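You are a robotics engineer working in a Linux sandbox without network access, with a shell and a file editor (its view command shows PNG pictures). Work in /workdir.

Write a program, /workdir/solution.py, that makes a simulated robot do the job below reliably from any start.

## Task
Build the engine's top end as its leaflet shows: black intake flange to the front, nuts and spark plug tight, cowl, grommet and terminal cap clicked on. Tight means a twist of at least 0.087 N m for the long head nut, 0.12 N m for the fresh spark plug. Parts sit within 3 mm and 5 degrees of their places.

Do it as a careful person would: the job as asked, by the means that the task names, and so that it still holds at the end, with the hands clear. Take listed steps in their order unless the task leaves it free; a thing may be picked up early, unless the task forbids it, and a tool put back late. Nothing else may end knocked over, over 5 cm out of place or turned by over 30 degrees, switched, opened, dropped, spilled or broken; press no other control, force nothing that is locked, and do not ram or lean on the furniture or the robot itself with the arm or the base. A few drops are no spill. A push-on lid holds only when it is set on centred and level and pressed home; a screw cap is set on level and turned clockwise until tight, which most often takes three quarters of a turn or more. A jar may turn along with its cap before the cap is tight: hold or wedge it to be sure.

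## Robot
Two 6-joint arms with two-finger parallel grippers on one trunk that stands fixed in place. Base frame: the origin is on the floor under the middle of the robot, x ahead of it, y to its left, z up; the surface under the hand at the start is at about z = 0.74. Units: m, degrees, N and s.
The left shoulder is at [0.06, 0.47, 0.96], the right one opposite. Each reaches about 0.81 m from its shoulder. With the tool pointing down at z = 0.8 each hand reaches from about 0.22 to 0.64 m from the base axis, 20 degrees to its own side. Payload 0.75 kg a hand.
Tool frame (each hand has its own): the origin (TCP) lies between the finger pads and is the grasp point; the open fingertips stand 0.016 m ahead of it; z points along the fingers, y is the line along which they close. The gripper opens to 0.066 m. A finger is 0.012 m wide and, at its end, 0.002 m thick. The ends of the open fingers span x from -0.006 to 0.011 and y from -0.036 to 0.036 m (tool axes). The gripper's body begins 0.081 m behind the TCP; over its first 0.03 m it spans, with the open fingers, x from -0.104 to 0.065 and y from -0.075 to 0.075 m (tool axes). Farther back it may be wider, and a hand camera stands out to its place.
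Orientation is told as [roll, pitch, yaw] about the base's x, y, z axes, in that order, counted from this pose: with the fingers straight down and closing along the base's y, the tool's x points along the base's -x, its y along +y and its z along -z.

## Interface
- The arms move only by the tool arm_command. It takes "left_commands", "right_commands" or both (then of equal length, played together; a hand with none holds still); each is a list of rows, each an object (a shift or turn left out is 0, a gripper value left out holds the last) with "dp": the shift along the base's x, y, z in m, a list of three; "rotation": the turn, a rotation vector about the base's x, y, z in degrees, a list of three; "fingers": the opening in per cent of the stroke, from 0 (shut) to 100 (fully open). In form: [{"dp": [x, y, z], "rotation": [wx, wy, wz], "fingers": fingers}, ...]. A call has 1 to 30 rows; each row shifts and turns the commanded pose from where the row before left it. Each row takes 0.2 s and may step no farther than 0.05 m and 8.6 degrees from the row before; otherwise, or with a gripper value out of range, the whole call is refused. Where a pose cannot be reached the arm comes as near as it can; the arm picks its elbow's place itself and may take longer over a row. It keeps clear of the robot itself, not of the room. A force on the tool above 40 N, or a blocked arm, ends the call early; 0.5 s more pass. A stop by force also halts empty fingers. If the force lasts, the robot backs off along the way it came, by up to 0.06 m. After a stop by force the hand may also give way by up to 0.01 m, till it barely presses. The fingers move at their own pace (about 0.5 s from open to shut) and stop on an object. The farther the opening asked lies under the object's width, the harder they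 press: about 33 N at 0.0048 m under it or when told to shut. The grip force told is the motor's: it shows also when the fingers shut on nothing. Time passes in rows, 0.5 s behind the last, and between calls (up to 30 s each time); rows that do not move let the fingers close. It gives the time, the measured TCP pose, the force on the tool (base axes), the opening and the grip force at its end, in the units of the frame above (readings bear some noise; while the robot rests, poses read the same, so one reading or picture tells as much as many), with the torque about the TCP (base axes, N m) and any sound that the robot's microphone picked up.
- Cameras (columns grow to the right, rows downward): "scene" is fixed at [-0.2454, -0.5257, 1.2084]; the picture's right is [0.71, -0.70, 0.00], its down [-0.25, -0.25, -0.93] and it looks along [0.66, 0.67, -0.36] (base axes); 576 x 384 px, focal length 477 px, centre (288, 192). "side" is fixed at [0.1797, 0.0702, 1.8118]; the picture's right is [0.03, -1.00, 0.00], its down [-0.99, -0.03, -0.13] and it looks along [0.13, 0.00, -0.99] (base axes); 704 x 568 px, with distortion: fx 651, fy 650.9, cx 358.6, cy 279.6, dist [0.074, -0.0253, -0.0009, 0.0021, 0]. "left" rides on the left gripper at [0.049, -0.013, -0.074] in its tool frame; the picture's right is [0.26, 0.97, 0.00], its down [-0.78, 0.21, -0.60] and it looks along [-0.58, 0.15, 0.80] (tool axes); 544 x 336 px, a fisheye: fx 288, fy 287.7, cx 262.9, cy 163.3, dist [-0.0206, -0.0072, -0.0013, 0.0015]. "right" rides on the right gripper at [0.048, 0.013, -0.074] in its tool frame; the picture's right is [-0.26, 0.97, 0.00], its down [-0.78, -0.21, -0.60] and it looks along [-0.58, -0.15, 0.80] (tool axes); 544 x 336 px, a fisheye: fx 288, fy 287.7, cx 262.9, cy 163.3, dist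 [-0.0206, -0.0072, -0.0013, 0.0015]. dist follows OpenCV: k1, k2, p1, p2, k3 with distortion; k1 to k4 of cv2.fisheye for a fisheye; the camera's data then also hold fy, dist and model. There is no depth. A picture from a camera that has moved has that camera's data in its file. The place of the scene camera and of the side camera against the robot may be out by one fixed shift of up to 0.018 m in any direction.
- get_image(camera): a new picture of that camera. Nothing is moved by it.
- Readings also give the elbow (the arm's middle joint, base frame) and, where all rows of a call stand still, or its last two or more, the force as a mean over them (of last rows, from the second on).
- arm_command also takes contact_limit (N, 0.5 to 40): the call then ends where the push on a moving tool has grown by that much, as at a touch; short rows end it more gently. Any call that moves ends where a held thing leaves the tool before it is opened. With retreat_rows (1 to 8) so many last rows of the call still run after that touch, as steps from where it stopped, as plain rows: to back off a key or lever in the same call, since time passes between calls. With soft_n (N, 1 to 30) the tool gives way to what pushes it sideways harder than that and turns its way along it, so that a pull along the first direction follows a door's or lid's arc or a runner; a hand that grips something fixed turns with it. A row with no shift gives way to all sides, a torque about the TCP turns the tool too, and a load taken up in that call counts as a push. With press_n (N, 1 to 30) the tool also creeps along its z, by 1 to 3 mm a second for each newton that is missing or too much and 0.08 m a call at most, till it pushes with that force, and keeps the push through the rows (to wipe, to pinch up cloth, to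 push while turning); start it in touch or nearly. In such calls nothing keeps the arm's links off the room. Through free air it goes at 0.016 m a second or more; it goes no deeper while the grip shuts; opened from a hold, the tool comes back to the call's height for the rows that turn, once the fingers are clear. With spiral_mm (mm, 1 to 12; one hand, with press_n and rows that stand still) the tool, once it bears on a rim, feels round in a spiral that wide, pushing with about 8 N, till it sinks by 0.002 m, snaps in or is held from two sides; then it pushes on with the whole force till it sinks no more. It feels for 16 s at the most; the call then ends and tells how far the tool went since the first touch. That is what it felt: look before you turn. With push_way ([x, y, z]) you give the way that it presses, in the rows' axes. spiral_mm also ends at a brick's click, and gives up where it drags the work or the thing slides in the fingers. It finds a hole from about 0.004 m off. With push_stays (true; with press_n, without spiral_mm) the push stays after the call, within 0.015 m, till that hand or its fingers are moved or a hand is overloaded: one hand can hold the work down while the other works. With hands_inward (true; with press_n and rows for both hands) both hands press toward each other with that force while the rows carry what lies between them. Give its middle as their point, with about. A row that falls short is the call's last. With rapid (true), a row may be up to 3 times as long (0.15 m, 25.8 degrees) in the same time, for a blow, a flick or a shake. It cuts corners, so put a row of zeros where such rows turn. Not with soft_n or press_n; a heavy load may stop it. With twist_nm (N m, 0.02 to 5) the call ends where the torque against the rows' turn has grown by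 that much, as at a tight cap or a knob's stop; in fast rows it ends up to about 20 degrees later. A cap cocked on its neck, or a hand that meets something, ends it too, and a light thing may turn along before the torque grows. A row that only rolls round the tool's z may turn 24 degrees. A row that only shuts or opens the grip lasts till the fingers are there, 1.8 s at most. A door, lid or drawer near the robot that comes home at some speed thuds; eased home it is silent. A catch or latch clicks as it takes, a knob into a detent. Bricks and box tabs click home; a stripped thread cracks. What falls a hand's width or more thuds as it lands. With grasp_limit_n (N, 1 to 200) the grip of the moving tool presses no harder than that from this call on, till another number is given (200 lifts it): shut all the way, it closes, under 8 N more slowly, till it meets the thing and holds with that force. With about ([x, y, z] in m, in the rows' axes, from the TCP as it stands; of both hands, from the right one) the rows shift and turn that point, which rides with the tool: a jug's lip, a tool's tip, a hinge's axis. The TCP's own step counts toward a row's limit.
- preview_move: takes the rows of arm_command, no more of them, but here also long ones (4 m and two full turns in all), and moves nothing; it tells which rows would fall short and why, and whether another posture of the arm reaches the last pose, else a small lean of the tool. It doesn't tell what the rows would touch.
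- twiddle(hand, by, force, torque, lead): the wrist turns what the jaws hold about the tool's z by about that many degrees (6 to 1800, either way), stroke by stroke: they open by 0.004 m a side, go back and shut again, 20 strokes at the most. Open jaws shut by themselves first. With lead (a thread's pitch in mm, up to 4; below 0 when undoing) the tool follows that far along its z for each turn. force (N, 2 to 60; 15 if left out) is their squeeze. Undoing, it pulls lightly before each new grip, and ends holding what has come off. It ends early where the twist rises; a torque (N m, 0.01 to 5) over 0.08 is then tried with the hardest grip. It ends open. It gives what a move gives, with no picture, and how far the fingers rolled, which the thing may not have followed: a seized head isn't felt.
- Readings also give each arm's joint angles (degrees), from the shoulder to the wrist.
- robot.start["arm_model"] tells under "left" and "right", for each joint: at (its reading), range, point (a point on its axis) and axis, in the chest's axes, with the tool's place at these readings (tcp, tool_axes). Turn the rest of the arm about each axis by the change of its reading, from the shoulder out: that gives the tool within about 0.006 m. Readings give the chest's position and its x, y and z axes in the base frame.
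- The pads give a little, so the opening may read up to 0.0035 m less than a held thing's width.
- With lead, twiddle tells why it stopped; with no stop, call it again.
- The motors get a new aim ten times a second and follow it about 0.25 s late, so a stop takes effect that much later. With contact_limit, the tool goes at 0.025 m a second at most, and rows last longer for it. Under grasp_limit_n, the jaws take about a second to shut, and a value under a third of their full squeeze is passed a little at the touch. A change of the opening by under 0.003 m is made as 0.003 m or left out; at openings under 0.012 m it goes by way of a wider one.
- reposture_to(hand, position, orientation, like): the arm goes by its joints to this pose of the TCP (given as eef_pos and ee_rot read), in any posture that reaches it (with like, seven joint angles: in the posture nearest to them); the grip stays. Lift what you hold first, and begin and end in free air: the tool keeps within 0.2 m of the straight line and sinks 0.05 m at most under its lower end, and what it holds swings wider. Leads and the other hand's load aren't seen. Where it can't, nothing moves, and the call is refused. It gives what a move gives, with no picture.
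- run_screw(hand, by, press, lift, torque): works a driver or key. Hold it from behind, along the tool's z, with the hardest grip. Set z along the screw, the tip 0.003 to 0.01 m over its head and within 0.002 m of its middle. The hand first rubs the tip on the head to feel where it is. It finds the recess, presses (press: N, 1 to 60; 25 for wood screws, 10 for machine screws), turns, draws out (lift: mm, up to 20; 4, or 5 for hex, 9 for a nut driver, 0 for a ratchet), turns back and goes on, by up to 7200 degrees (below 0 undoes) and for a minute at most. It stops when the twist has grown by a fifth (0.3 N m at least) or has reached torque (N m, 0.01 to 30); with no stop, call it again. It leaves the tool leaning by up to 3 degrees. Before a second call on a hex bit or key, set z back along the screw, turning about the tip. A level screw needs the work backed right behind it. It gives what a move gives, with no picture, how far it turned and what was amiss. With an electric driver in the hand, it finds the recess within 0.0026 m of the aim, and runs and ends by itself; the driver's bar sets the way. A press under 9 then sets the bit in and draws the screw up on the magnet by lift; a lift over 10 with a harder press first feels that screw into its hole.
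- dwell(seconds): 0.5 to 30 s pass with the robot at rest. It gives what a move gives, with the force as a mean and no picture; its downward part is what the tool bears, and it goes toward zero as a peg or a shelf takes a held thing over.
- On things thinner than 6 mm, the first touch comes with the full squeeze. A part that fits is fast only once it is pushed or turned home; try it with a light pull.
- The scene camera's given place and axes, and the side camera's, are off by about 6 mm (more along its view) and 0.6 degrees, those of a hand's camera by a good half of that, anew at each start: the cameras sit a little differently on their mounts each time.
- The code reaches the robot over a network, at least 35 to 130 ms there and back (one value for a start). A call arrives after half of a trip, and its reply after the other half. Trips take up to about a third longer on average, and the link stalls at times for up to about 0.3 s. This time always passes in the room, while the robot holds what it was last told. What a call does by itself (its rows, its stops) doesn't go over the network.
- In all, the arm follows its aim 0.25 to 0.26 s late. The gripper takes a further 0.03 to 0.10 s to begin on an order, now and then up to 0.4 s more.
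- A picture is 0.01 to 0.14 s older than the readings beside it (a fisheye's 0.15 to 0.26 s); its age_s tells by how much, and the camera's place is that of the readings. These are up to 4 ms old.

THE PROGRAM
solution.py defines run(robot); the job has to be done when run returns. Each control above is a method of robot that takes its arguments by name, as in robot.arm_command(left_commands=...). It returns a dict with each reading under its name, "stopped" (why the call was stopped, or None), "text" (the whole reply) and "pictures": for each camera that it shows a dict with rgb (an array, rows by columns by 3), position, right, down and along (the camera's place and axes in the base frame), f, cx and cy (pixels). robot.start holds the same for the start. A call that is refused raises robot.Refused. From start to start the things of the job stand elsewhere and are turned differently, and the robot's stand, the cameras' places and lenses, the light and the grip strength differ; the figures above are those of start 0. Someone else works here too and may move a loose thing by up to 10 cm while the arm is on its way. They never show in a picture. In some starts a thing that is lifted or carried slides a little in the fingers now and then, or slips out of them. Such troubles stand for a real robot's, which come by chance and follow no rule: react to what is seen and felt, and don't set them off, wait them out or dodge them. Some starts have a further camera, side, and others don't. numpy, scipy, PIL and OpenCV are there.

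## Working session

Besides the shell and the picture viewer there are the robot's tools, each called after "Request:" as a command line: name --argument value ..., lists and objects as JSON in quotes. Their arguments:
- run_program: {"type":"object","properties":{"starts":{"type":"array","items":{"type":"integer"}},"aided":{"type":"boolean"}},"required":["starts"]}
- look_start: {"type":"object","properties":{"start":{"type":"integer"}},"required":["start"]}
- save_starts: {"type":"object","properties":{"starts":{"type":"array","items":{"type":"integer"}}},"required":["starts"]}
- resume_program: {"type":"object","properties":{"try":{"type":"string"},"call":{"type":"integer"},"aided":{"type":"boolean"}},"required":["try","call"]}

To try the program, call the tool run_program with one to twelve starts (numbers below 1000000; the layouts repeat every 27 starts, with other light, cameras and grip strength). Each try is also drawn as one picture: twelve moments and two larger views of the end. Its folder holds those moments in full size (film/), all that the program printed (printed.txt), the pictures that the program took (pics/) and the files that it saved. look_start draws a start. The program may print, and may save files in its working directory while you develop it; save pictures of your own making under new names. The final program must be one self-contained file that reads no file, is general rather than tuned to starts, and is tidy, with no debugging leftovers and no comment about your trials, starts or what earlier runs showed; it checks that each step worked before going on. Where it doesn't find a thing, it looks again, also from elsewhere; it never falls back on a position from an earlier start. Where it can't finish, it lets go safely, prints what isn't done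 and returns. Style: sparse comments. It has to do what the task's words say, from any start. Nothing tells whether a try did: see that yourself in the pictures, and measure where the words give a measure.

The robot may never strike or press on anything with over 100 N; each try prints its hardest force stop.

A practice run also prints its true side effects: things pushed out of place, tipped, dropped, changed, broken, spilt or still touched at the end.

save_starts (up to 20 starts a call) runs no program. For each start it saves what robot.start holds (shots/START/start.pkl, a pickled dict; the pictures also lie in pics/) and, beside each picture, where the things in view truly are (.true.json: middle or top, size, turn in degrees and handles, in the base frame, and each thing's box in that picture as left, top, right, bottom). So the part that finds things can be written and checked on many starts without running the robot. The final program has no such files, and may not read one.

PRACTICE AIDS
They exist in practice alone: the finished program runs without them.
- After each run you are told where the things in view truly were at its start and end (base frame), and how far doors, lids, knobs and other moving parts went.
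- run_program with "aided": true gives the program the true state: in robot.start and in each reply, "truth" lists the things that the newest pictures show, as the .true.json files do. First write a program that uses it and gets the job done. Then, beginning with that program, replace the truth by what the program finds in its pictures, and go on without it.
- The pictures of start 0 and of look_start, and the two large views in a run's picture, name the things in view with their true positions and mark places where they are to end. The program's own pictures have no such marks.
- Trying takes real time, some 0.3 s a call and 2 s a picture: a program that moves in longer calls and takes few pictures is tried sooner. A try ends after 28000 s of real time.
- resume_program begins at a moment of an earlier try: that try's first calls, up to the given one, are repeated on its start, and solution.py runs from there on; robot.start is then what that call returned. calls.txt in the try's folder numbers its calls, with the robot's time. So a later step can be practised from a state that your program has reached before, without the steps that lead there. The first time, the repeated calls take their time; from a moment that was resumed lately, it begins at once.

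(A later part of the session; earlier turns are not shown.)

```bash
cd /workdir; ls; ls w w/src; wc -l w/src/*.py; cat w/build.sh; cat w/devhook.py; cat w/dev.py
```

```text
pics
runs
shots
solution.py
start0
w
w:
__pycache__
a.png
b.png
base0.py
base1.py
base2.py
build.sh
cal.pkl
cal2.pkl
cal3.pkl
dev.py
devhook.py
eng.pkl
f1.py
f2.py
fit0.py
g1.py
g2.py
g3.py
g4.py
g5.py
g6.py
h1.py
h2.py
h3.py
h4.py
h5.py
h6.py
h7.py
h8.py
i1.py
i2.py
i3.py
i4.py
i5.py
i6.py
i7.py
k1.py
k2.py
kin.py
lg.sh
m.png
m1.png
m2.png
mask.pkl
mont.py
sets.pkl
sh.py
src
t1.py
t2.py
t3.py
t4.py
t5.py
t6.py
t7.py
t8.py
t9.py
tr.py
u1.py
u2.py
u3.py
u4.py
u5.py
u6.py
u7.py
x1.py
x10.py
x11.py
x12.py
x2.py
x3.py
x4.py
x5.py
x6.py
x7.py
x8.py
x9.py
xm.py

w/src:
a_geom.py
b_solid.py
c_parts.py
d_vision.py
e_arm.py
f_room.py
g_find.py
h_start.py
j_bench.py
k_plan.py
m_hands.py
n_run.py
  134 w/src/a_geom.py
  134 w/src/b_solid.py
  212 w/src/c_parts.py
  200 w/src/d_vision.py
  234 w/src/e_arm.py
  123 w/src/f_room.py
  176 w/src/g_find.py
  123 w/src/h_start.py
  157 w/src/j_bench.py
   92 w/src/k_plan.py
  279 w/src/m_hands.py
  163 w/src/n_run.py
 2027 total
#!/bin/bash
# build.sh [exp file]: dev build; without an argument the final program
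cd /workdir; cat w/src/[a-y]_*.py > solution.py
if [ -n "$1" ]; then cat w/devhook.py "$@" >> solution.py; fi
python -c "import ast;ast.parse(open('solution.py').read())"


# ================================================================ DEV
import pickle, time, sys, os, traceback
np.set_printoptions(precision=2, suppress=True, linewidth=200)
DEV = dict(calls=0, n=0, views=[], t0=time.time())
_call, _look = Rig.call, Arm.look
LOG = open('log.txt', 'w')
def log(*a): print('[%d|%d]' % (DEV['calls'], DEV['n']), *a, flush=True, file=LOG)
def call(self, name, **k):
    r = _call(self, name, **k); DEV['calls'] += 1
    if name != 'get_image' and (r.get('stopped') or 'short' in r.get('text', '')):
        log('STOP', name, r.get('stopped'), [l[:300] for l in r['text'].split('\n') if 'short' in l or 'note' in l.lower()])
    if name == 'get_image': DEV['pic'] = list(r['pictures'].values())[0]; DEV['truth'] = r.get('truth')
    return r
def look(self):
    v = _look(self); v.n = DEV['n']
    p = {k: x for k, x in DEV['pic'].items() if k != 'rgb'}
    cv2.imwrite('v%04d.png' % v.n, v.rgb[:, :, ::-1])
    extra = DEV['snap']() if 'snap' in DEV else {}
    pickle.dump(dict(pic=p, side=self.side, q=v.q, hand=v.hand.local, mount=self.mount, gap=v.gap, truth=DEV['truth'], call=DEV['calls'],
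                     other=self.rig.other(self).hand, other_gap=self.rig.other(self).gap, **extra), open('v%04d.pkl' % v.n, 'wb'))
    DEV['n'] += 1
    return v
Rig.call, Arm.look = call, look

LAY={0:(0,0),1:(0,0),3:(0,0),21:(0,0),5:(0,-50),6:(0,-50),23:(0,-50),15:(0,50),26:(0,50),11:(0,100),8:(50,0),10:(50,0),12:(50,0),13:(50,0),19:(50,0),25:(50,0),4:(50,-50),16:(50,-50),18:(50,-50),22:(50,-50),9:(50,-100),24:(50,100),20:(100,0),2:(100,-50),7:(100,-100),14:(100,50),17:(150,0)}
START = int(os.getcwd().split('start')[-1].split('_')[0])
ORIGIN = np.array([440 + LAY[START % 27][0], 30 + LAY[START % 27][1], 740.])
def shots():
    sys.path.insert(0, '/workdir/w'); c = os.getcwd(); os.chdir('/workdir'); import tr; T = tr.truth(START % 27); os.chdir(c)
    return [(t['name'], np.array(t['centre']) * 1e3 - ORIGIN, t['yaw'], t.get('tilt', 0), np.array(t['size']) * 1e3) for t in T]

NAMED = dict(base=BASE_GASKET, barrel=BARREL, copper=COPPER_GASKET, head=HEAD, washer=WASHER, nut=NUT, plug=PLUG, cowl=COWL, grommet=GROMMET, cap=CAP)
def kind_of(n): return NAMED.get(n.split()[0] if 'gasket' in n else n.split()[-1])
def error_of(part):
    c = [(np.array(t['centre']) * 1e3 - ORIGIN, t) for t in DEV.get('truth') or [] if kind_of(t['name']) is part.kind]
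    if not c: return 'unseen'
    p, t = min(c, key=lambda c: norm(c[0] - part.middle)); mid = carry(part.pose, [-3 * (part.kind is BARREL), 0, part.kind.height / 2])
    return 'TRUE%s err%s yaw %.0f tilt %s' % (p.round(), (mid - p).round(1), wrapped(heading(part.pose[:, 0]) - t['yaw'] - 90, part.kind.period or 1), t.get('tilt', 0))
def save(bench, tag, seats=()):
    S = dict(calls=DEV['calls'], n=DEV['n'], arms=[dict(shoulder=a.calibration.shoulder, values=a.calibration.values, sights=a.calibration.sights, mount=a.mount, command=a.command, bias=a.bias, drift=a.drift, held_gap=a.held_gap) for a in bench.rig.arms],
             parts=[(p.kind.name, p.local, p.mounted, p.parent and p.parent.side) for p in bench.things], unknown=bench.unknown, seats=[(s.done, s.part and bench.things.index(s.part)) for s in seats])
    pickle.dump(S, open('%s.state' % tag, 'wb')); log('SAVED', tag)
def load(robot, run, tag):
    S = pickle.load(open('/workdir/runs/%03d_start%d/%s.state' % (run, START, tag), 'rb')); rig = Rig.__new__(Rig)
    rig.robot, rig.reply, rig.still, rig.clicks = robot, dict(robot.start), False, 0; rig.arms = []
    for side, c in zip(('left', 'right'), S['arms']):
        s = 1 if side == 'left' else -1
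        a = Arm.__new__(Arm); a.rig, a.side, a.shoulder = rig, side, shift(60, s * 470, 960); a.parked = joints_for(inverse(a.shoulder) @ tool_pose((330, s * 370, 1040), -s * 20, 3))
        a.calibration = Calibration(c['shoulder']); a.calibration.values = c['values']; a.calibration.sights = c['sights']
        a.slipped = False; a.mount, a.command, a.bias, a.drift, a.held, a.held_gap = c['mount'], c['command'], c['bias'], c['drift'], None, c.get('held_gap', 0); rig.arms.append(a)
    rig.left, rig.right = rig.arms; DEV['calls'] = S['calls']; b = Bench(rig)
    for n, T, m, h in S['parts']:
        p = Part([k for k in KINDS if k.name == n][0], T); p.mounted = m; b.things.append(p)
        if h: p.parent = getattr(rig, h); p.parent.held = p
    if 'unknown' in S: b.unknown = S['unknown']; b.unseen[:] = False; b.floor = clutter_heights(b.unknown, rig.left.base[0, 3] + 116); DEV['n'] = S['n']
    b.seats = seats()
    for s, (done, i) in zip(b.seats, S.get('seats', ())): s.done, s.part = done, None if i is None else b.things[i]
    return b
def shot(views, bodies, part, tag='o'):
    ims = []
    for v in views:
        c = v.project(part.middle); R = int((part.kind.radius * 1.25 + part.kind.height * .3 + 16) * 288 / norm(part.middle - v.eye)); s = 200 / R
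        A = np.array([[-s, 0, 200 + s * c[0]], [0, -s, 200 + s * c[1]]]); a = cv2.warpAffine(np.ascontiguousarray(v.rgb[:, :, ::-1]), A, (400, 400), flags=cv2.INTER_CUBIC); a = ((a / 255.) ** .75 * 255).astype(np.uint8)
        for b in bodies:
            e = v.outline(b, bodies)
            if len(e):
                P, uv, n, _ = v.across(b.pose, e); d, t = v.find_edges(uv, n, 1.5)
                for p, k in zip(uv, (t > .15) & (abs(d) < .8)): cv2.circle(a, tuple(int(x) for x in (A @ np.r_[p, 1]) * 16), 14, ((0, 255, 0) if b is part else (255, 200, 0)) if k else (255, 0, 255), -1, cv2.LINE_AA, 4)
        cv2.putText(a, str(v.n), (4, 16), 0, .55, (0, 255, 255), 2); cv2.imwrite('%s%04d.jpg' % (tag, v.n), a)
def true_of(name):
    return [(np.round(np.array(t['centre']) * 1e3 - ORIGIN), t['yaw'], t.get('tilt')) for t in DEV['truth'] or [] if name in t['name']]
_call2 = Rig.call
def call2(self, name, **k):
    r = _call2(self, name, **k)
    if r.get('sound') or 'sound' in r.get('text', '').lower() or 'heard' in r.get('text', '').lower(): log('SOUND', {k: v for k, v in r.items() if 'sound' in k}, [l for l in r['text'].split('\n') if 'sound' in l.lower() or 'heard' in l.lower()])
    return r
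Rig.call = call2
import glob,pickle,sys,os,time
sys.path.insert(0,'/workdir/w')
for f in sorted(glob.glob('/workdir/w/src/[a-y]_*.py')): exec(compile(open(f).read(),f,'exec'))
from mont import mont
np.set_printoptions(precision=2,suppress=True,linewidth=200)
def rpy_pose(p,rpy):
    T=np.eye(4); T[:3,:3]=Rotation.from_euler('xyz',rpy,degrees=True).as_matrix(); T=T@DOWN; T[:3,3]=np.array(p)*1e3; return T
def cam_pose(p):
    T=np.eye(4); T[:3,:3]=Rotation.from_matrix(np.c_[p['right'],p['down'],p['along']]).as_matrix(); T[:3,3]=np.array(p['position'])*1e3; return T
def old(run,i,start='*'):
    f=sorted(glob.glob('/workdir/runs/%03d_start%s/%02d_*.pkl'%(run,start,i)))[0]; r=pickle.load(open(f,'rb')); h=list(r['pictures'])[0]; p=r['pictures'][h]
    T=rpy_pose(r[h+'_eef_pos'],r[h+'_ee_rot']); v=View(p,T,inverse(T)@cam_pose(p),r[h+'_finger_gap']*1e3); v.r=r; v.h=h; v.read=T; v.p=p; v.name='%d_%d'%(run,i); return v
def drawv(v,bodies,size=500,blockers=(),pad=15,gamma=1.,box=None,dots=True):
    U=[];C=[]
    for b in bodies:
        e=v.outline(b,list(bodies)+list(blockers))
        if len(e):
            P,uv,n,_=v.across(b.pose,e); d,t=v.find_edges(uv,n,1.5); U.append(uv); C.append((t>.15)&(abs(d)<.8))
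    if not U: U=[np.array([[0,0],[543,335.]])]; C=[np.zeros(2,bool)]
    uv=np.concatenate(U); ok=np.concatenate(C); c=uv if box is None else v.project(box)
    x0,y0=np.clip(c.min(0)-pad,0,[500,290]).astype(int); x1,y1=np.clip(c.max(0)+pad,[x0+20,y0+20],[544,336]).astype(int)
    s=size/max(x1-x0,y1-y0); a=v.rgb[y0:y1,x0:x1,::-1]
    if gamma!=1: a=((a/255.)**gamma*255).astype(np.uint8)
    a=cv2.resize(a,None,fx=s,fy=s,interpolation=cv2.INTER_CUBIC)
    if dots:
      for p,k in zip(uv,ok): cv2.circle(a,tuple(int(x) for x in ((p-[x0,y0]+.5)*s-.5)*16),18,(0,255,0) if k else (255,0,255),-1,cv2.LINE_AA,4)
    return np.ascontiguousarray(a[::-1,::-1])
def fitshape(make,par,names,pairs,free,reaches=(4,3,2,2,1.5,1.5),blockers=lambda v:(),pri=3.):
    """pairs: (view, body); make(par,view)->Shape"""
    frames=list(free); nf=len(names); p0=dict(par)
    for reach in reaches:
        N=nf+6*len(frames); H=np.zeros((N,N)); g=np.zeros(N); cache={}; res=[]
        for v,b in pairs:
            key=v.gap if getattr(make,'gap',0) else 0
            if key not in cache:
                s0=make(par,v); D=[]
                for n in names:
                    for eps in (1e-3,-1e-3):
                        s1=make({**par,n:par[n]+eps},v)
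                        if s1.edges.shape==s0.edges.shape and abs(s1.edges[:,:3]-s0.edges[:,:3]).max()<.3: break
                    D.append((s1.edges[:,:3]-s0.edges[:,:3])/eps if s1.edges.shape==s0.edges.shape else 0*s0.edges[:,:3])
                s0.edges=np.c_[s0.edges,np.arange(len(s0.edges))]; cache[key]=s0,np.array(D).reshape(nf,len(s0.edges),3)
            s0,D=cache[key]; b.shape=s0; T=b.pose
            e=s0.edges[s0.facing(carry(inverse(T),v.eye))]; e=e[v.shows(v.project(carry(T,e[:,:3])))]
            for o in [b]+list(blockers(v)):
                k=inverse(o.pose); e=e[~o.shape.hides(carry(k@T,e[:,:3]),carry(k,v.eye))]
            if len(e)<4: continue
            P,uv,n,sl=v.across(T,e); d,t=v.find_edges(uv,n,reach); J=np.zeros((len(P),N)); i=e[:,-1].astype(int)
            J[:,:nf]=((D[:,i]@T[:3,:3].T)*sl).sum(2).T
            for k,f in enumerate(frames):
                sg=(f in b.chain())-(f in v.camera.chain())
                if sg:
                    A=f.parent.pose[:3,:3] if f.parent else np.eye(3); J[:,nf+6*k:nf+6*k+6]=sg*np.c_[np.radians(np.cross(P-f.pose[:3,3],sl))@A,sl@A]
            w=t/(1+(d/(.3*reach))**2)/(.4*reach)**2; c=np.flatnonzero(abs(J).sum(0)); H[np.ix_(c,c)]+=J[:,c].T@(J[:,c]*w[:,None]); g+=J.T@(w*d); res.append(abs(d[t>.3])); v.sup=np.mean((t>.15)&(abs(d)<.8))
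        pr=np.concatenate([np.full(nf,pri**-2.)]+[np.asarray(free[f][1],float)**-2 for f in frames]); dr=np.concatenate([[par[n]-p0[n] for n in names]]+[offset(f.local,free[f][0]) for f in frames])
        x=np.linalg.solve(H+np.diag(pr),g-pr*dr)
        for i,n in enumerate(names): par[n]+=x[i]
        for k,f in enumerate(frames): f.local=nudged(f.local,x[nf+6*k:nf+6*k+6])
    C=np.linalg.inv(H+np.diag(pr))
    print(' '.join('%s=%.2f(%.2f)'%(n,par[n],C[i,i]**.5) for i,n in enumerate(names)),'| med %.3f'%np.median(np.concatenate(res)),'sup %.2f'%np.mean([v.sup for v,b in pairs if hasattr(v,'sup')]))
def nv(run,start,i):
    d='/workdir/runs/%03d_start%d/v%04d'%(run,start,i); r=pickle.load(open(d+'.pkl','rb')); p=dict(r['pic']); p['rgb']=cv2.imread(d+'.png')[:,:,::-1]
    v=View(p,r['hand'],r['mount'],r['gap']); v.r=r; v.q=r['q']; v.side=r['side']; v.n=i; return v
def crop(v,P,R,size=450,gamma=.75):
    c=v.project(np.array(P,float)); s=size/2/(R*288/norm(np.array(P)-v.eye))
    A=np.array([[-s,0,size/2+s*c[0]],[0,-s,size/2+s*c[1]]]); a=cv2.warpAffine(np.ascontiguousarray(v.rgb[:,:,::-1]),A,(size,size),flags=cv2.INTER_CUBIC)
    return ((a/255.)**gamma*255).astype(np.uint8),A
def over(v,P,R,bodies,size=450,gamma=.75):
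    a,A=crop(v,P,R,size,gamma)
    for b in bodies:
        e=v.outline(b,bodies)
        if len(e):
            _,uv,n,_=v.across(b.pose,e); d,t=v.find_edges(uv,n,1.5)
            for p,k in zip(uv,(t>.15)&(abs(d)<.8)): cv2.circle(a,tuple(int(x) for x in (A@np.r_[p,1])*16),16,(0,255,0) if k else (255,0,255),-1,cv2.LINE_AA,4)
    return a
NAMED = dict(base=BASE_GASKET, barrel=BARREL, copper=COPPER_GASKET, head=HEAD, washer=WASHER, nut=NUT, plug=PLUG, cowl=COWL, grommet=GROMMET, cap=CAP)
def st(run,start,tag):
    S=pickle.load(open('/workdir/runs/%03d_start%d/%s.state'%(run,start,tag),'rb')); out=[]
    for n,T,m,h in S['parts']:
        p=Part([k for k in KINDS if k.name==n][0],T); p.mounted=m; p.side=h; out.append(p)
    return out
class Fake:
    def __init__(s): s.start={}
    def put(s,side,q,gap=66.):
        T=shift(60,470 if side=='left' else -470,960)@links(q)[2]
        s.start.update({side+'_eef_pos':T[:3,3]/1e3,side+'_ee_rot':Rotation.from_matrix((T@DOWN)[:3,:3]).as_euler('xyz',degrees=True),side+'_finger_gap':gap/1e3})
def offline(run,start,tag):
    global START,ORIGIN,log,DEV
    src=open('/workdir/w/devhook.py').read(); DEV={}; START=start; log=lambda *a:print(*a)
    exec(src[src.index('LAY='):src.index('START =')],globals()); ORIGIN=np.array([440+LAY[start%27][0],30+LAY[start%27][1],740.])
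    exec(src[src.index('NAMED = '):src.index('def shot(')],globals())
    f=Fake(); S=pickle.load(open('/workdir/runs/%03d_start%d/%s.state'%(run,start,tag),'rb'))
    for side,c in zip(('left','right'),S['arms']): f.put(side,c['command'])
    globals()['shot']=lambda *a,**k:None
    return load(f,run,tag)
SURV={s:(34 if s<=116 else 35 if s in(118,119,120,121,123,125) else 36) for s in range(108,135)}
def survey(start):
    run=SURV[start]; out=[]
    for l in open('/workdir/runs/%03d_start%d/log.txt'%(run,start)):
        if ' survey ' in l and 'SAVED' not in l:
            a,b=l.split()[2:4]; out+=[nv(run,start,i) for i in range(int(a),int(b))]
    b=offline(run,start,'survey')
    for v in out: v.arm=getattr(b.rig,v.side); v.hand.local=v.arm.calibration.hand(v.q)
    return b,out
```

```bash
cd /workdir; cat w/src/a_geom.py w/src/b_solid.py w/src/c_parts.py
```

```text
"""Builds the top end of a small engine with two arms and their hand cameras.

Lengths are in mm. The world frame stands on the table under the cylinder's axis, x toward the leaflet.
"""
from functools import cached_property, lru_cache
from itertools import islice

import cv2
import numpy as np
from scipy.optimize import least_squares
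from scipy.spatial.transform import Rotation


class Trouble(Exception):
    """A step did not go as it should."""


class Missing(Trouble):
    """A part is nowhere to be seen."""


# ---------------------------------------------------------------- poses

def shift(x=0.0, y=0.0, z=0.0):
    T = np.eye(4)
    T[:3, 3] = x, y, z
    return T


def turn(axis, degrees):
    a = np.radians(degrees)
    T = np.zeros(np.shape(a) + (4, 4)) + np.eye(4)
    i, j = {'x': (1, 2), 'y': (2, 0), 'z': (0, 1)}[axis]
    T[..., i, i] = T[..., j, j] = np.cos(a)
    T[..., j, i] = np.sin(a)
    T[..., i, j] = -np.sin(a)
    return T


def inverse(T):
    return np.linalg.inv(T)


def carry(T, points):
    return np.asarray(points) @ np.swapaxes(T[..., :3, :3], -1, -2) + (T[:3, 3] if T.ndim == 2 else T[..., None, :3, 3])


def nudged(T, d):
    """T turned about its own origin by d[:3] (degrees) and shifted by d[3:], both in the parent's axes."""
    out = T.copy()
    out[:3, :3] = cv2.Rodrigues(np.radians(np.array(d[:3], float)))[0] @ T[:3, :3]
    out[:3, 3] += d[3:]
    return out


def offset(A, B):
    """The nudge that takes B to A."""
    rotation = Rotation.from_matrix(A[..., :3, :3] @ np.swapaxes(B[..., :3, :3], -1, -2))
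    return np.concatenate([rotation.as_rotvec(degrees=True), A[..., :3, 3] - B[..., :3, 3]], -1)


def norm(v):
    return np.sqrt(np.einsum('...i,...i->...', v, v))


def unit(v):
    return v / (norm(v)[..., None] + 1e-12)


def heading(v):
    return np.degrees(np.arctan2(v[..., 1], v[..., 0]))


def lean(T):
    """Angle between a pose's z and the upright."""
    return np.degrees(np.arccos(np.clip(T[..., 2, 2], -1, 1)))


def wrapped(degrees, period=360.0):
    return (degrees + period / 2) % period - period / 2


DOWN = turn('y', 180)


# ---------------------------------------------------------------- arm geometry, from the shoulder

UPPER_ARM, ELBOW_SET, FOREARM, HAND = 300.0, 59.55, 300.0, 199.72
JOINT_LOW = np.array([-170, -95, 27, -165, 13, -168])
JOINT_HIGH = np.array([170, 66, 165, 165, 120, 168])


def links(q):
    """Poses of the elbow, the wrist and the tool."""
    q = np.moveaxis(np.asarray(q, float), -1, 0)
    elbow = turn('z', q[0]) @ turn('y', q[1]) @ shift(ELBOW_SET, 0, UPPER_ARM) @ turn('y', q[2])
    wrist = elbow @ shift(z=FOREARM) @ turn('z', q[3]) @ turn('y', q[4])
    return elbow, wrist, wrist @ turn('z', q[5]) @ shift(z=HAND)


def joints_for(T):
    """Joint angles for tool poses, elbow up and wrist bent forward; NaN where out of reach."""
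    w = T[..., :3, 3] - HAND * T[..., :3, 2]
    upper, bend = np.hypot(UPPER_ARM, ELBOW_SET), np.arctan2(ELBOW_SET, UPPER_ARM)
    c = (norm(w) ** 2 - upper ** 2 - FOREARM ** 2) / (2 * upper * FOREARM)
    e = np.where(np.abs(c) < 1, np.arccos(np.clip(c, -1, 1)), np.nan)
    q0 = heading(w)
    q1 = np.degrees(np.arctan2(norm(w[..., :2]), w[..., 2])
                    - np.arctan2(FOREARM * np.sin(e), upper + FOREARM * np.cos(e)) - bend)
    q2 = np.degrees(e + bend)
    M = turn('y', -q1 - q2) @ turn('z', -q0) @ T
    return np.stack([q0, q1, q2, heading(M[..., :2, 2]), lean(M),
                     np.degrees(np.arctan2(M[..., 2, 1], -M[..., 2, 0]))], -1)


def joint_margin(q):
    return np.nan_to_num(np.minimum(q - JOINT_LOW, JOINT_HIGH - q).min(-1), nan=-99.0)


def weight_torques(q):
    """Rough torque of the arm's own weight on each joint, N m."""
    q = np.asarray(q, float)
    elbow, wrist, tool = links(q)
    e, w = elbow[..., :3, 3], wrist[..., :3, 3]
    hand = (tool @ [-10, 0, -90, 1])[..., :3]
    masses = [(1, 0.8, 0.7 * e), (2, 0.75, 0.45 * e + 0.55 * w), (5, 0.75, hand)]
    joints = [(1, 0 * e, elbow[..., :3, 1]), (2, e, elbow[..., :3, 1]), (3, e, elbow[..., :3, 2]), (4, w, wrist[..., :3, 1])]
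    out = np.zeros_like(q)
    for j, origin, axis in joints:
        for last, mass, centre in masses:
            if last >= j:
                arm = centre - origin
                out[..., j] += mass * 9.81e-3 * (arm[..., 0] * axis[..., 1] - arm[..., 1] * axis[..., 0])
    return out


# ---------------------------------------------------------------- solids

def circle(radius, x=0.0, y=0.0, count=None):
    count = count or int(np.clip(4 * round(radius * 0.5 + 2), 12, 40))
    a = np.arange(count) * 2 * np.pi / count
    return np.c_[x + radius * np.cos(a), y + radius * np.sin(a)]


def polygon(across_flats, count):
    a = (np.arange(count) + 0.5) * 2 * np.pi / count + np.pi / 2
    return across_flats / 2 / np.cos(np.pi / count) * np.c_[np.cos(a), np.sin(a)]


def rectangle(length, width, radius=0.0, x=0.0, y=0.0):
    out = []
    for k, (sx, sy) in enumerate([(1, 1), (-1, 1), (-1, -1), (1, -1)]):
        a = np.radians(90 * k + np.linspace(0, 90, 5 if radius else 1))
        out.append(np.c_[x + sx * (length / 2 - radius) + radius * np.cos(a),
                         y + sy * (width / 2 - radius) + radius * np.sin(a)])
    return np.concatenate(out)


class Solid:
    """A convex outline drawn up from z0 to z1, with round holes.

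    show picks the edges that a camera can rely on: t(op), b(ottom), s(ides), h(ole rims), c(reases).
    """

    def __init__(self, outline, z0, z1, top=None, holes=(), show='tbsh', place=np.eye(4), pitch=2.0):
        top = outline if top is None else top
        low, high = np.c_[outline, np.full(len(outline), z0)], np.c_[top, np.full(len(top), z1)]
        side = unit(np.cross(np.roll(low + high, -1, 0) - low - high, high - low))
        up = np.tile([0.0, 0, 1], (len(low), 1))
        self.place, self.holes, self.z0, self.z1 = place, list(holes), z0, z1
        self.back = inverse(place)
        self.normals = np.r_[side, up[:1], -up[:1]]
        self.levels = np.r_[(side * low).sum(1), z1, -z0]
        self.corners = carry(place, np.r_[low, high])
        self.middle = np.r_[low, high].mean(0)
        self.radius = norm(np.r_[low, high] - self.middle).max()
        lines = []
        if 't' in show:
            lines.append((high, np.roll(high, -1, 0), up, side))
        if 'b' in show:
            lines.append((low, np.roll(low, -1, 0), -up, side))
        if 's' in show:
            lines.append((low, high, np.roll(side, 1, 0), side))
        for x, y, r in self.holes if 'h' in show else []:
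            rim = circle(r, x, y)
            wall = unit(np.c_[[x, y] - (rim + np.roll(rim, -1, 0)) / 2, np.zeros(len(rim))])
            for z, face in (z1, 1.0), (z0, -1.0):
                ring = np.c_[rim, np.full(len(rim), z)]
                lines.append((ring, np.roll(ring, -1, 0), 0 * wall + [0, 0, face], wall))
        self.edges = np.zeros((0, 13))
        for a, b, first, second in lines:
            count = np.maximum(1, np.round(norm(b - a) / pitch)).astype(int)
            i = np.repeat(np.arange(len(a)), count)
            t = np.concatenate([(np.arange(n) + 0.5) / n for n in count])[:, None]
            crease = ('c' in show) & ((first * second).sum(1) < 0.8)
            axes = [v[i] @ place[:3, :3].T for v in (unit(b - a), first, second)]
            self.edges = np.r_[self.edges, np.c_[carry(place, a[i] + t * (b - a)[i]), *axes, crease[i]]]

    def hides(self, points, eye, grow=-0.2):
        P, eye = carry(self.back, points), carry(self.back, eye)
        way = unit(eye - P)
        along = np.maximum(((self.middle - P) * way).sum(1), 0)
        near = np.flatnonzero(norm(P + along[:, None] * way - self.middle) < self.radius + max(grow, 0) * 2)
        out = np.zeros(len(P), bool)
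        if len(near):
            P, way = P[near], way[near]
            rate = way @ self.normals.T + 1e-9
            t = (self.levels + grow - P @ self.normals.T) / rate
            enter = np.maximum(np.where(rate < 0, t, -1e9).max(1), 0)
            leave = np.minimum(np.where(rate > 0, t, 1e9).min(1), norm(eye - P))
            hit = enter < leave
            for x, y, r in self.holes:
                ends = [norm((P + s[:, None] * way)[:, :2] - [x, y]) for s in (enter, np.maximum(leave, enter))]
                hit &= np.maximum(*ends) > r - grow
            out[near] = hit
        return out


def rod(radius, z0, z1, top_radius=None, x=0.0, y=0.0, **options):
    low = circle(radius, x, y)
    return Solid(low, z0, z1, circle(top_radius or radius, x, y, len(low)), **options)


class Shape:
    def __init__(self, *solids, margin=-0.2):
        self.solids, self.margin = solids, margin
        self.edges = np.concatenate([s.edges for s in solids])
        self.corners = np.concatenate([s.corners for s in solids])

    def facing(self, eye):
        """Which edge points lie on an outline, or on a crease that faces the eye."""
        look = eye - self.edges[:, :3]
        a, b = (look * self.edges[:, 6:9]).sum(1) > 0, (look * self.edges[:, 9:12]).sum(1) > 0
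        return np.flatnonzero((a != b) | (a & (self.edges[:, 12] > 0)))

    def hides(self, points, eye):
        out = np.zeros(len(points), bool)
        for solid in self.solids:
            out |= solid.hides(points, eye, self.margin)
        return out


class Wires(Shape):
    """Bare lines, each given by its ends and its number of points."""

    def __init__(self, lines):
        self.solids = ()
        self.edges = np.array([np.r_[a + (b - a) * (i + 0.5) / n, unit(b - a), 0, 0, 1, 0, 0, -1, 1]
                               for a, b, n in lines for i in range(n)])


class Frame:
    """A pose that pictures may refine, in a parent frame or in the world, and the shape that rides on it."""

    def __init__(self, local, shape=None, parent=None):
        self.local, self.shape, self.parent = local.copy(), shape, parent

    @property
    def pose(self):
        return self.local if self.parent is None else self.parent.pose @ self.local

    def chain(self):
        return [self] + (self.parent.chain() if self.parent else [])


def hidden(body, points, eye):
    back = inverse(body.pose)
    return body.shape.hides(carry(back, points), carry(back, eye))


# ---------------------------------------------------------------- the hand and the engine

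LENS_RIM = 1.02
TIP = np.array([3.0, 0.0, 16.75])
WIDE = 66.0


def finger_solids(gap, show=''):
    """Each finger is a wedge under a thick root; its pad leans in toward the tip."""
    out = []
    for s in (1, -1):
        def section(x0, x1, y0, y1):
            return rectangle(x1 - x0, y1 - y0, x=(x0 + x1) / 2, y=s * (gap + y0 + y1) / 2)
        waist = section(-23.6, 15.2, 5.3, 25.2)
        out.append(Solid(waist, -52, 0, section(-4.75, 4.7, 0.1, 2.8), show=show, place=shift(*TIP)))
        out.append(Solid(section(-31, 27, 7, 30), -72, -52, waist, show='', place=shift(*TIP)))
    return out


def finger_lines(gap):
    """The edges of the fingers that their own camera sees."""
    def pad(x, slope, back):
        return [x + slope * back, gap / 2 + 0.07 + 0.101 * back, -back]

    def flank(back):
        return [4.69 + 0.2026 * back, gap / 2 + 2.79 + 0.431 * back, -back]
    lines = [(pad(-4.76, -0.362, 2), pad(-4.76, -0.362, 58), 22), (flank(2), flank(50), 22),
             (pad(-2.8, 0, 0), pad(2.7, 0, 0), 8), (pad(6.1, 0, 71.8), pad(17.1, 0, 71.8), 6),
             (pad(-4.91, 0.2026, 28), pad(-4.91, 0.2026, 58), 10), (pad(5.36, -0.364, 28), pad(5.36, -0.364, 50), 8)]
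    return Wires([(TIP + np.multiply(a, [1, s, 1]), TIP + np.multiply(b, [1, s, 1]), n) for a, b, n in lines for s in (1, -1)])


STUDS = 20.0 * np.array([(1, 1), (-1, 1), (-1, -1), (1, -1)])
DECK, PISTON_TOP, STUD_TOP = 81.85, 109.95, 156.0
CRANK = shift(z=46) @ turn('y', 90)
CRANKCASE = Shape(
    Solid(rectangle(111.3, 131.4, x=9.8), 0.7, 5, pitch=4),
    Solid(rectangle(56.4, 60.4, 6), DECK - 8, DECK, holes=[(0, 0, 18.45)], show='thc'),
    Solid(rectangle(62, 62), 5, DECK - 6, show=''),
    Solid(rectangle(44, 96), 5, 14, show=''),
    rod(16.78, DECK - 8, PISTON_TOP, show='tsc'),
    rod(42, 28, 61, place=CRANK, show=''), rod(18, -44, -28, place=CRANK, show=''), rod(7, -60, -44, place=CRANK, show=''),
    *[rod(2.53, DECK, STUD_TOP, x=x, y=y, show='ts', pitch=2.5) for x, y in STUDS],
    *[rod(4.75, 5, 9.7, x=9.8 + 46.15 * a, y=56 * b, pitch=4) for a in (1, -1) for b in (1, -1)])


# ---------------------------------------------------------------- the parts

def tool_pose(point, azimuth, tilt, roll=0.0):
    """The tool at a point, leaning by tilt from straight down so that it points along the azimuth."""
    return shift(*point) @ turn('z', azimuth) @ turn('y', -np.asarray(tilt)) @ turn('z', roll) @ DOWN


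def grips(point, width, azimuths=(0,), bite=5.0, tilts=range(-60, 61, 6), dislike=0):
    """Ways to hold a part at a point that lies bite behind the fingertips: pose of the tool, width and cost."""
    return [(tool_pose(point, azimuth, tilt) @ shift(*[0, 0, bite] - TIP), width, dislike + abs(tilt) * (0.3 if tilt > 0 else 0.45))
            for azimuth in azimuths for tilt in tilts]


def pinches(width, azimuth, dislike):
    """Ways to take a thin part off a surface, with the fingertips' lower corner on that surface."""
    out = []
    for tilt in range(-42, 43, 6):
        side, inset = np.copysign(1, tilt), min(4.7, 33 / (abs(tilt) + 0.1) - 0.3)
        tool = tool_pose((-side * inset, 0, 0.4), 0, tilt) @ shift(*-TIP - [side * 4.7, 0, 0])
        out.append((turn('z', azimuth) @ tool, width, dislike + 1.5 * abs(tilt)))
    return out


def stud_holes(radius):
    return [(x, y, radius) for x, y in STUDS]


class Kind:
    """A sort of thing, in a frame at the middle of its foot.

    It looks the same when turned by period (0: round) or, if it flips, upside down. It may stand at any of the levels,
    or lie with its axis at the height lies. sure is the share of its edges that has to show.
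    """

    def __init__(self, name, period, *solids, tint, sure, count=1, squeeze=200, ways=(), flips=False, lies=None, levels=(0,)):
        self.name, self.period, self.squeeze, self.flips, self.lies = name, period, squeeze, flips, lies
        self.tint, self.sure, self.count = np.array(tint), sure, count
        self.shape = Shape(*solids)
        self.height, self.radius = self.shape.corners[:, 2].max(), norm(self.shape.corners[:, :2]).max()
        if ways:
            self.tools, self.widths, self.costs = map(np.array, zip(*ways))
        self.twins = self.turns = turn('z', np.arange(0, 360, period or 15))
        if flips:
            self.twins = np.r_[self.turns, shift(z=self.height) @ turn('x', 180) @ self.turns]
        yaws = np.arange(0, period or 1, min(20, 300 / self.radius))
        self.rests = [shift(z=z) @ turn('z', yaw) for z in levels for yaw in yaws]
        if lies:
            self.rests += [self.lying(yaw) for yaw in range(0, 180 if flips else 360, 12)]

    def lying(self, yaw):
        return shift(z=self.lies) @ turn('z', yaw) @ turn('y', 90) @ turn('z', 30) @ shift(z=-self.height / 2)


STEEP = range(-108, 109, 6)
RIB = 15.0
BORE = [(0, 0, 17.13)] + stud_holes(3.47)
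INTAKE = shift(z=24) @ turn('y', -90)

BASE_GASKET = Kind(
    'base gasket', 180,
    Solid(rectangle(55.8, 59.8, 6), 0, 1.5, holes=[(0, 0, 19.1)] + stud_holes(3.75)),
    ways=grips((0, 0, 0.7), 60, bite=8, dislike=4) + grips((0, 0, 0.7), 56, [90], 8) + pinches(60, 0, 30) + pinches(56, 90, 30),
    squeeze=6, levels=(0, RIB), tint=(0, -0.5, -0.1), sure=0.6)
BARREL = Kind(
    'barrel', 360,
    Solid(rectangle(58.1, 64, 7.5), 1.9, 47.8, holes=BORE, show='tbsc'),
    Solid(rectangle(53.8, 53.8, 5.9), 47.8, 48, holes=BORE, show='thc'),
    Solid(rectangle(21.6, 27.3, 3), 29, 34.2, place=INTAKE, show='ts'), rod(5.5, 34.2, 34.3, place=INTAKE, show='t'),
    ways=grips((0, 0, 42), 58, [90, 270], 4) + grips((0, 24, 41), 16, [0, 180], 6, dislike=15)
    + grips((0, -24, 41), 16, [0, 180], 6, dislike=15),
    tint=(-0.15, -0.03, 0.09), sure=0.52)
COPPER_GASKET = Kind(
    'copper gasket', 180,
    Solid(rectangle(53.9, 53.9, 6), 0, 1, holes=[(0, 0, 17.6)] + stud_holes(3.75)),
    ways=grips((0, 0, 0.5), 54, [0, 90], 8) + pinches(54, 0, 30) + pinches(54, 90, 30),
    squeeze=6, levels=(0, RIB), tint=(-0.2, 0.25, -0.17), sure=0.6)
HEAD = Kind(
    'head', 180,
    Solid(rectangle(58, 64, 7.2), 2.2, 13.8, holes=stud_holes(3.62), show='tbshc'), Solid(rectangle(54, 54, 6), 0, 2.2, show=''),
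    rod(11.3, 13.8, 27.2, show='ts'), rod(8, 27.2, 27.25, holes=[(0, 0, 7.07)], show='hc'),
    ways=grips((0, 0, 22.5), 22, range(0, 180, 15), 4), tint=(-0.15, -0.04, 0.11), sure=0.5)
WASHER = Kind(
    'washer', 0,
    rod(6.95, 0, 1.6, holes=[(0, 0, 3.46)], show='th', pitch=1),
    ways=grips((0, 0, 0.8), 14, bite=4) + pinches(14, 0, 15),
    count=4, squeeze=12, flips=True, levels=(0, 6, RIB), tint=(0, -0.03, 0.13), sure=0.62)
WASHER.rests += [shift(z=10.5) @ turn('z', yaw) @ turn('x', 42) for yaw in range(0, 360, 90)]
NUT = Kind(
    'nut', 60,
    Solid(polygon(10, 6), 0, 16, holes=[(0, 0, 2.97)], show='tbshc', pitch=1),
    ways=grips((0, 0, 11), 10, bite=3, tilts=STEEP) + grips((0, 0, 11), 11.5, [30], 3, STEEP, dislike=10),
    count=4, flips=True, lies=5.0, tint=(-0.25, 0.08, -0.35), sure=0.4)
PLUG = Kind(
    'spark plug', 60,
    rod(6.65, 0, 7.85, show='bs'), rod(8.95, 7.85, 11.9, show='bs'), Solid(polygon(18.9, 6), 11.9, 19, show='tbsc'),
    rod(7.35, 19, 25.8, 5.3, show='s'), rod(5.3, 25.8, 36.9, show='ts'), rod(2.85, 39, 45.1, show='ts'),
    ways=grips((0, 0, 16.5), 19, bite=3, tilts=STEEP) + grips((0, 0, 16.5), 21.8, [30], 3, STEEP, dislike=15)
    + grips((0, 0, 32), 10.6, [0, 30], 4, STEEP, dislike=25),
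    lies=9.5, levels=(0, 4.7), tint=(-0.1, 0, 0.07), sure=0.44)
COWL = Kind(
    'cowl', 180,
    Solid(rectangle(64.8, 70.9, 9.1), 0, 32.7, holes=[(0, 0, 14.7)], show='tbs'), rod(18.8, 32.7, 43, holes=[(0, 0, 14.7)], show='tshc'),
    *[Solid(rectangle(43.5, 3, y=y), 32.6, 32.7, show='t') for y in (-30.1, -24.05, 24.05, 30.1)],
    ways=grips((0, 0, 39.5), 37.6, range(0, 180, 15), 3), tint=(-0.9, 0.84, 0.2), sure=0.5)
GROMMET = Kind(
    'grommet', 0,
    rod(20.9, 6.6, 13.4, holes=[(0, 0, 11.7)], show='tbs'), rod(20.9, 13.4, 15, 18.3, holes=[(0, 0, 11.7)], show='th'),
    rod(14.5, 0, 6.6, holes=[(0, 0, 11.8)], show='bsh'),
    ways=grips((0, 0, 11), 41.8, bite=2.5), squeeze=10, tint=(-1.05, 0, 0.08), sure=0.55)
CAP = Kind(
    'terminal cap', 0,
    rod(8.7, 0, 30, show='bs'), rod(8.7, 30, 32.5, 6.4, show='tbs'), rod(8, 0, 0.1, holes=[(0, 0, 6)], show='hc'),
    ways=grips((0, 0, 23), 17.4, bite=4, tilts=STEEP), lies=8.7, tint=(-0.45, 0.42, -0.45), sure=0.6)

RACK_RIBS, RAIL_RIBS = (-66, -22, 22, 66), (-60, -30, 30, 60)
RACK = Kind(
    'washer rack', 180,
    Solid(rectangle(24, 160), 0, 6, show='tsc'), *[Solid(rectangle(24, 8.4, y=y), 6, RIB, show='tsc') for y in RACK_RIBS],
    tint=(-0.2, 0.1, -0.09), sure=0.46)
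RAILS = Kind(
    'gasket rails', 180,
    Solid(rectangle(40, 160), 0, 6, show='tsc'), *[Solid(rectangle(40, 8, y=y), 6, RIB, show='tsc') for y in RAIL_RIBS],
    tint=(-0.2, 0.1, -0.12), sure=0.36)
BLOCK = Kind('plug block', 90, Solid(rectangle(34, 34), 0, 15.6, show='tbsc'), tint=(-0.4, 0.13, -0.14), sure=0.55)

KINDS = BARREL, COWL, BASE_GASKET, COPPER_GASKET, HEAD, GROMMET, RAILS, RACK, BLOCK, CAP, PLUG, NUT, WASHER
SHARES_GROUND = {RAILS: (BASE_GASKET, COPPER_GASKET), BASE_GASKET: (RAILS,), COPPER_GASKET: (RAILS,), PLUG: (BLOCK,), WASHER: (RACK, RAILS)}


class Part(Frame):
    def __init__(self, kind, pose):
        super().__init__(pose, kind.shape)
        self.kind, self.mounted, self.staged, self.doubted = kind, False, False, False

    @property
    def middle(self):
        return carry(self.pose, [0, 0, self.kind.height / 2])

    @property
    def foot(self):
        return self.pose[2, 3]


class Seat:
    """Where a part goes. On the way down it has to pass gates, each from an upper height of its foot to a lower."""

    def __init__(self, kind, z, gates, clear=STUD_TOP, xy=(0, 0), drop=0.0, lead=None):
        self.kind, self.pose, self.gates, self.clear, self.drop, self.lead = kind, shift(*xy, z), gates, clear, drop, lead
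        self.z, self.part, self.done, self.clicks = z, None, False, 0


def seats():
    head, plate, plug_top = DECK + 50.5, DECK + 64.5, 198.0
    crosswise = STUDS[[0, 2, 1, 3]]
    return [Seat(BASE_GASKET, DECK, [(STUD_TOP, 150)], drop=7.5),
            Seat(BARREL, DECK + 1.5, [(STUD_TOP, 148), (PISTON_TOP, 103)]),
            Seat(COPPER_GASKET, DECK + 49.5, [(STUD_TOP, 149)], drop=10),
            Seat(HEAD, head, [(STUD_TOP, 149)]),
            *[Seat(WASHER, plate, [(STUD_TOP, 152)], xy=xy, drop=5.7) for xy in crosswise],
            *[Seat(NUT, plate + 1.6, [(STUD_TOP, 152)], xy=xy, drop=6.4, lead=1.0) for xy in crosswise],
            Seat(PLUG, 152.8, [(160, 155)], clear=165, drop=5, lead=1.25),
            Seat(COWL, 136.2, [(146.5, 141)], clear=plug_top, drop=1),
            Seat(GROMMET, 174, [(179.2, 176)], clear=plug_top, drop=2),
            Seat(CAP, 182, [(plug_top, 191)], clear=plug_top, drop=1.7)]
```

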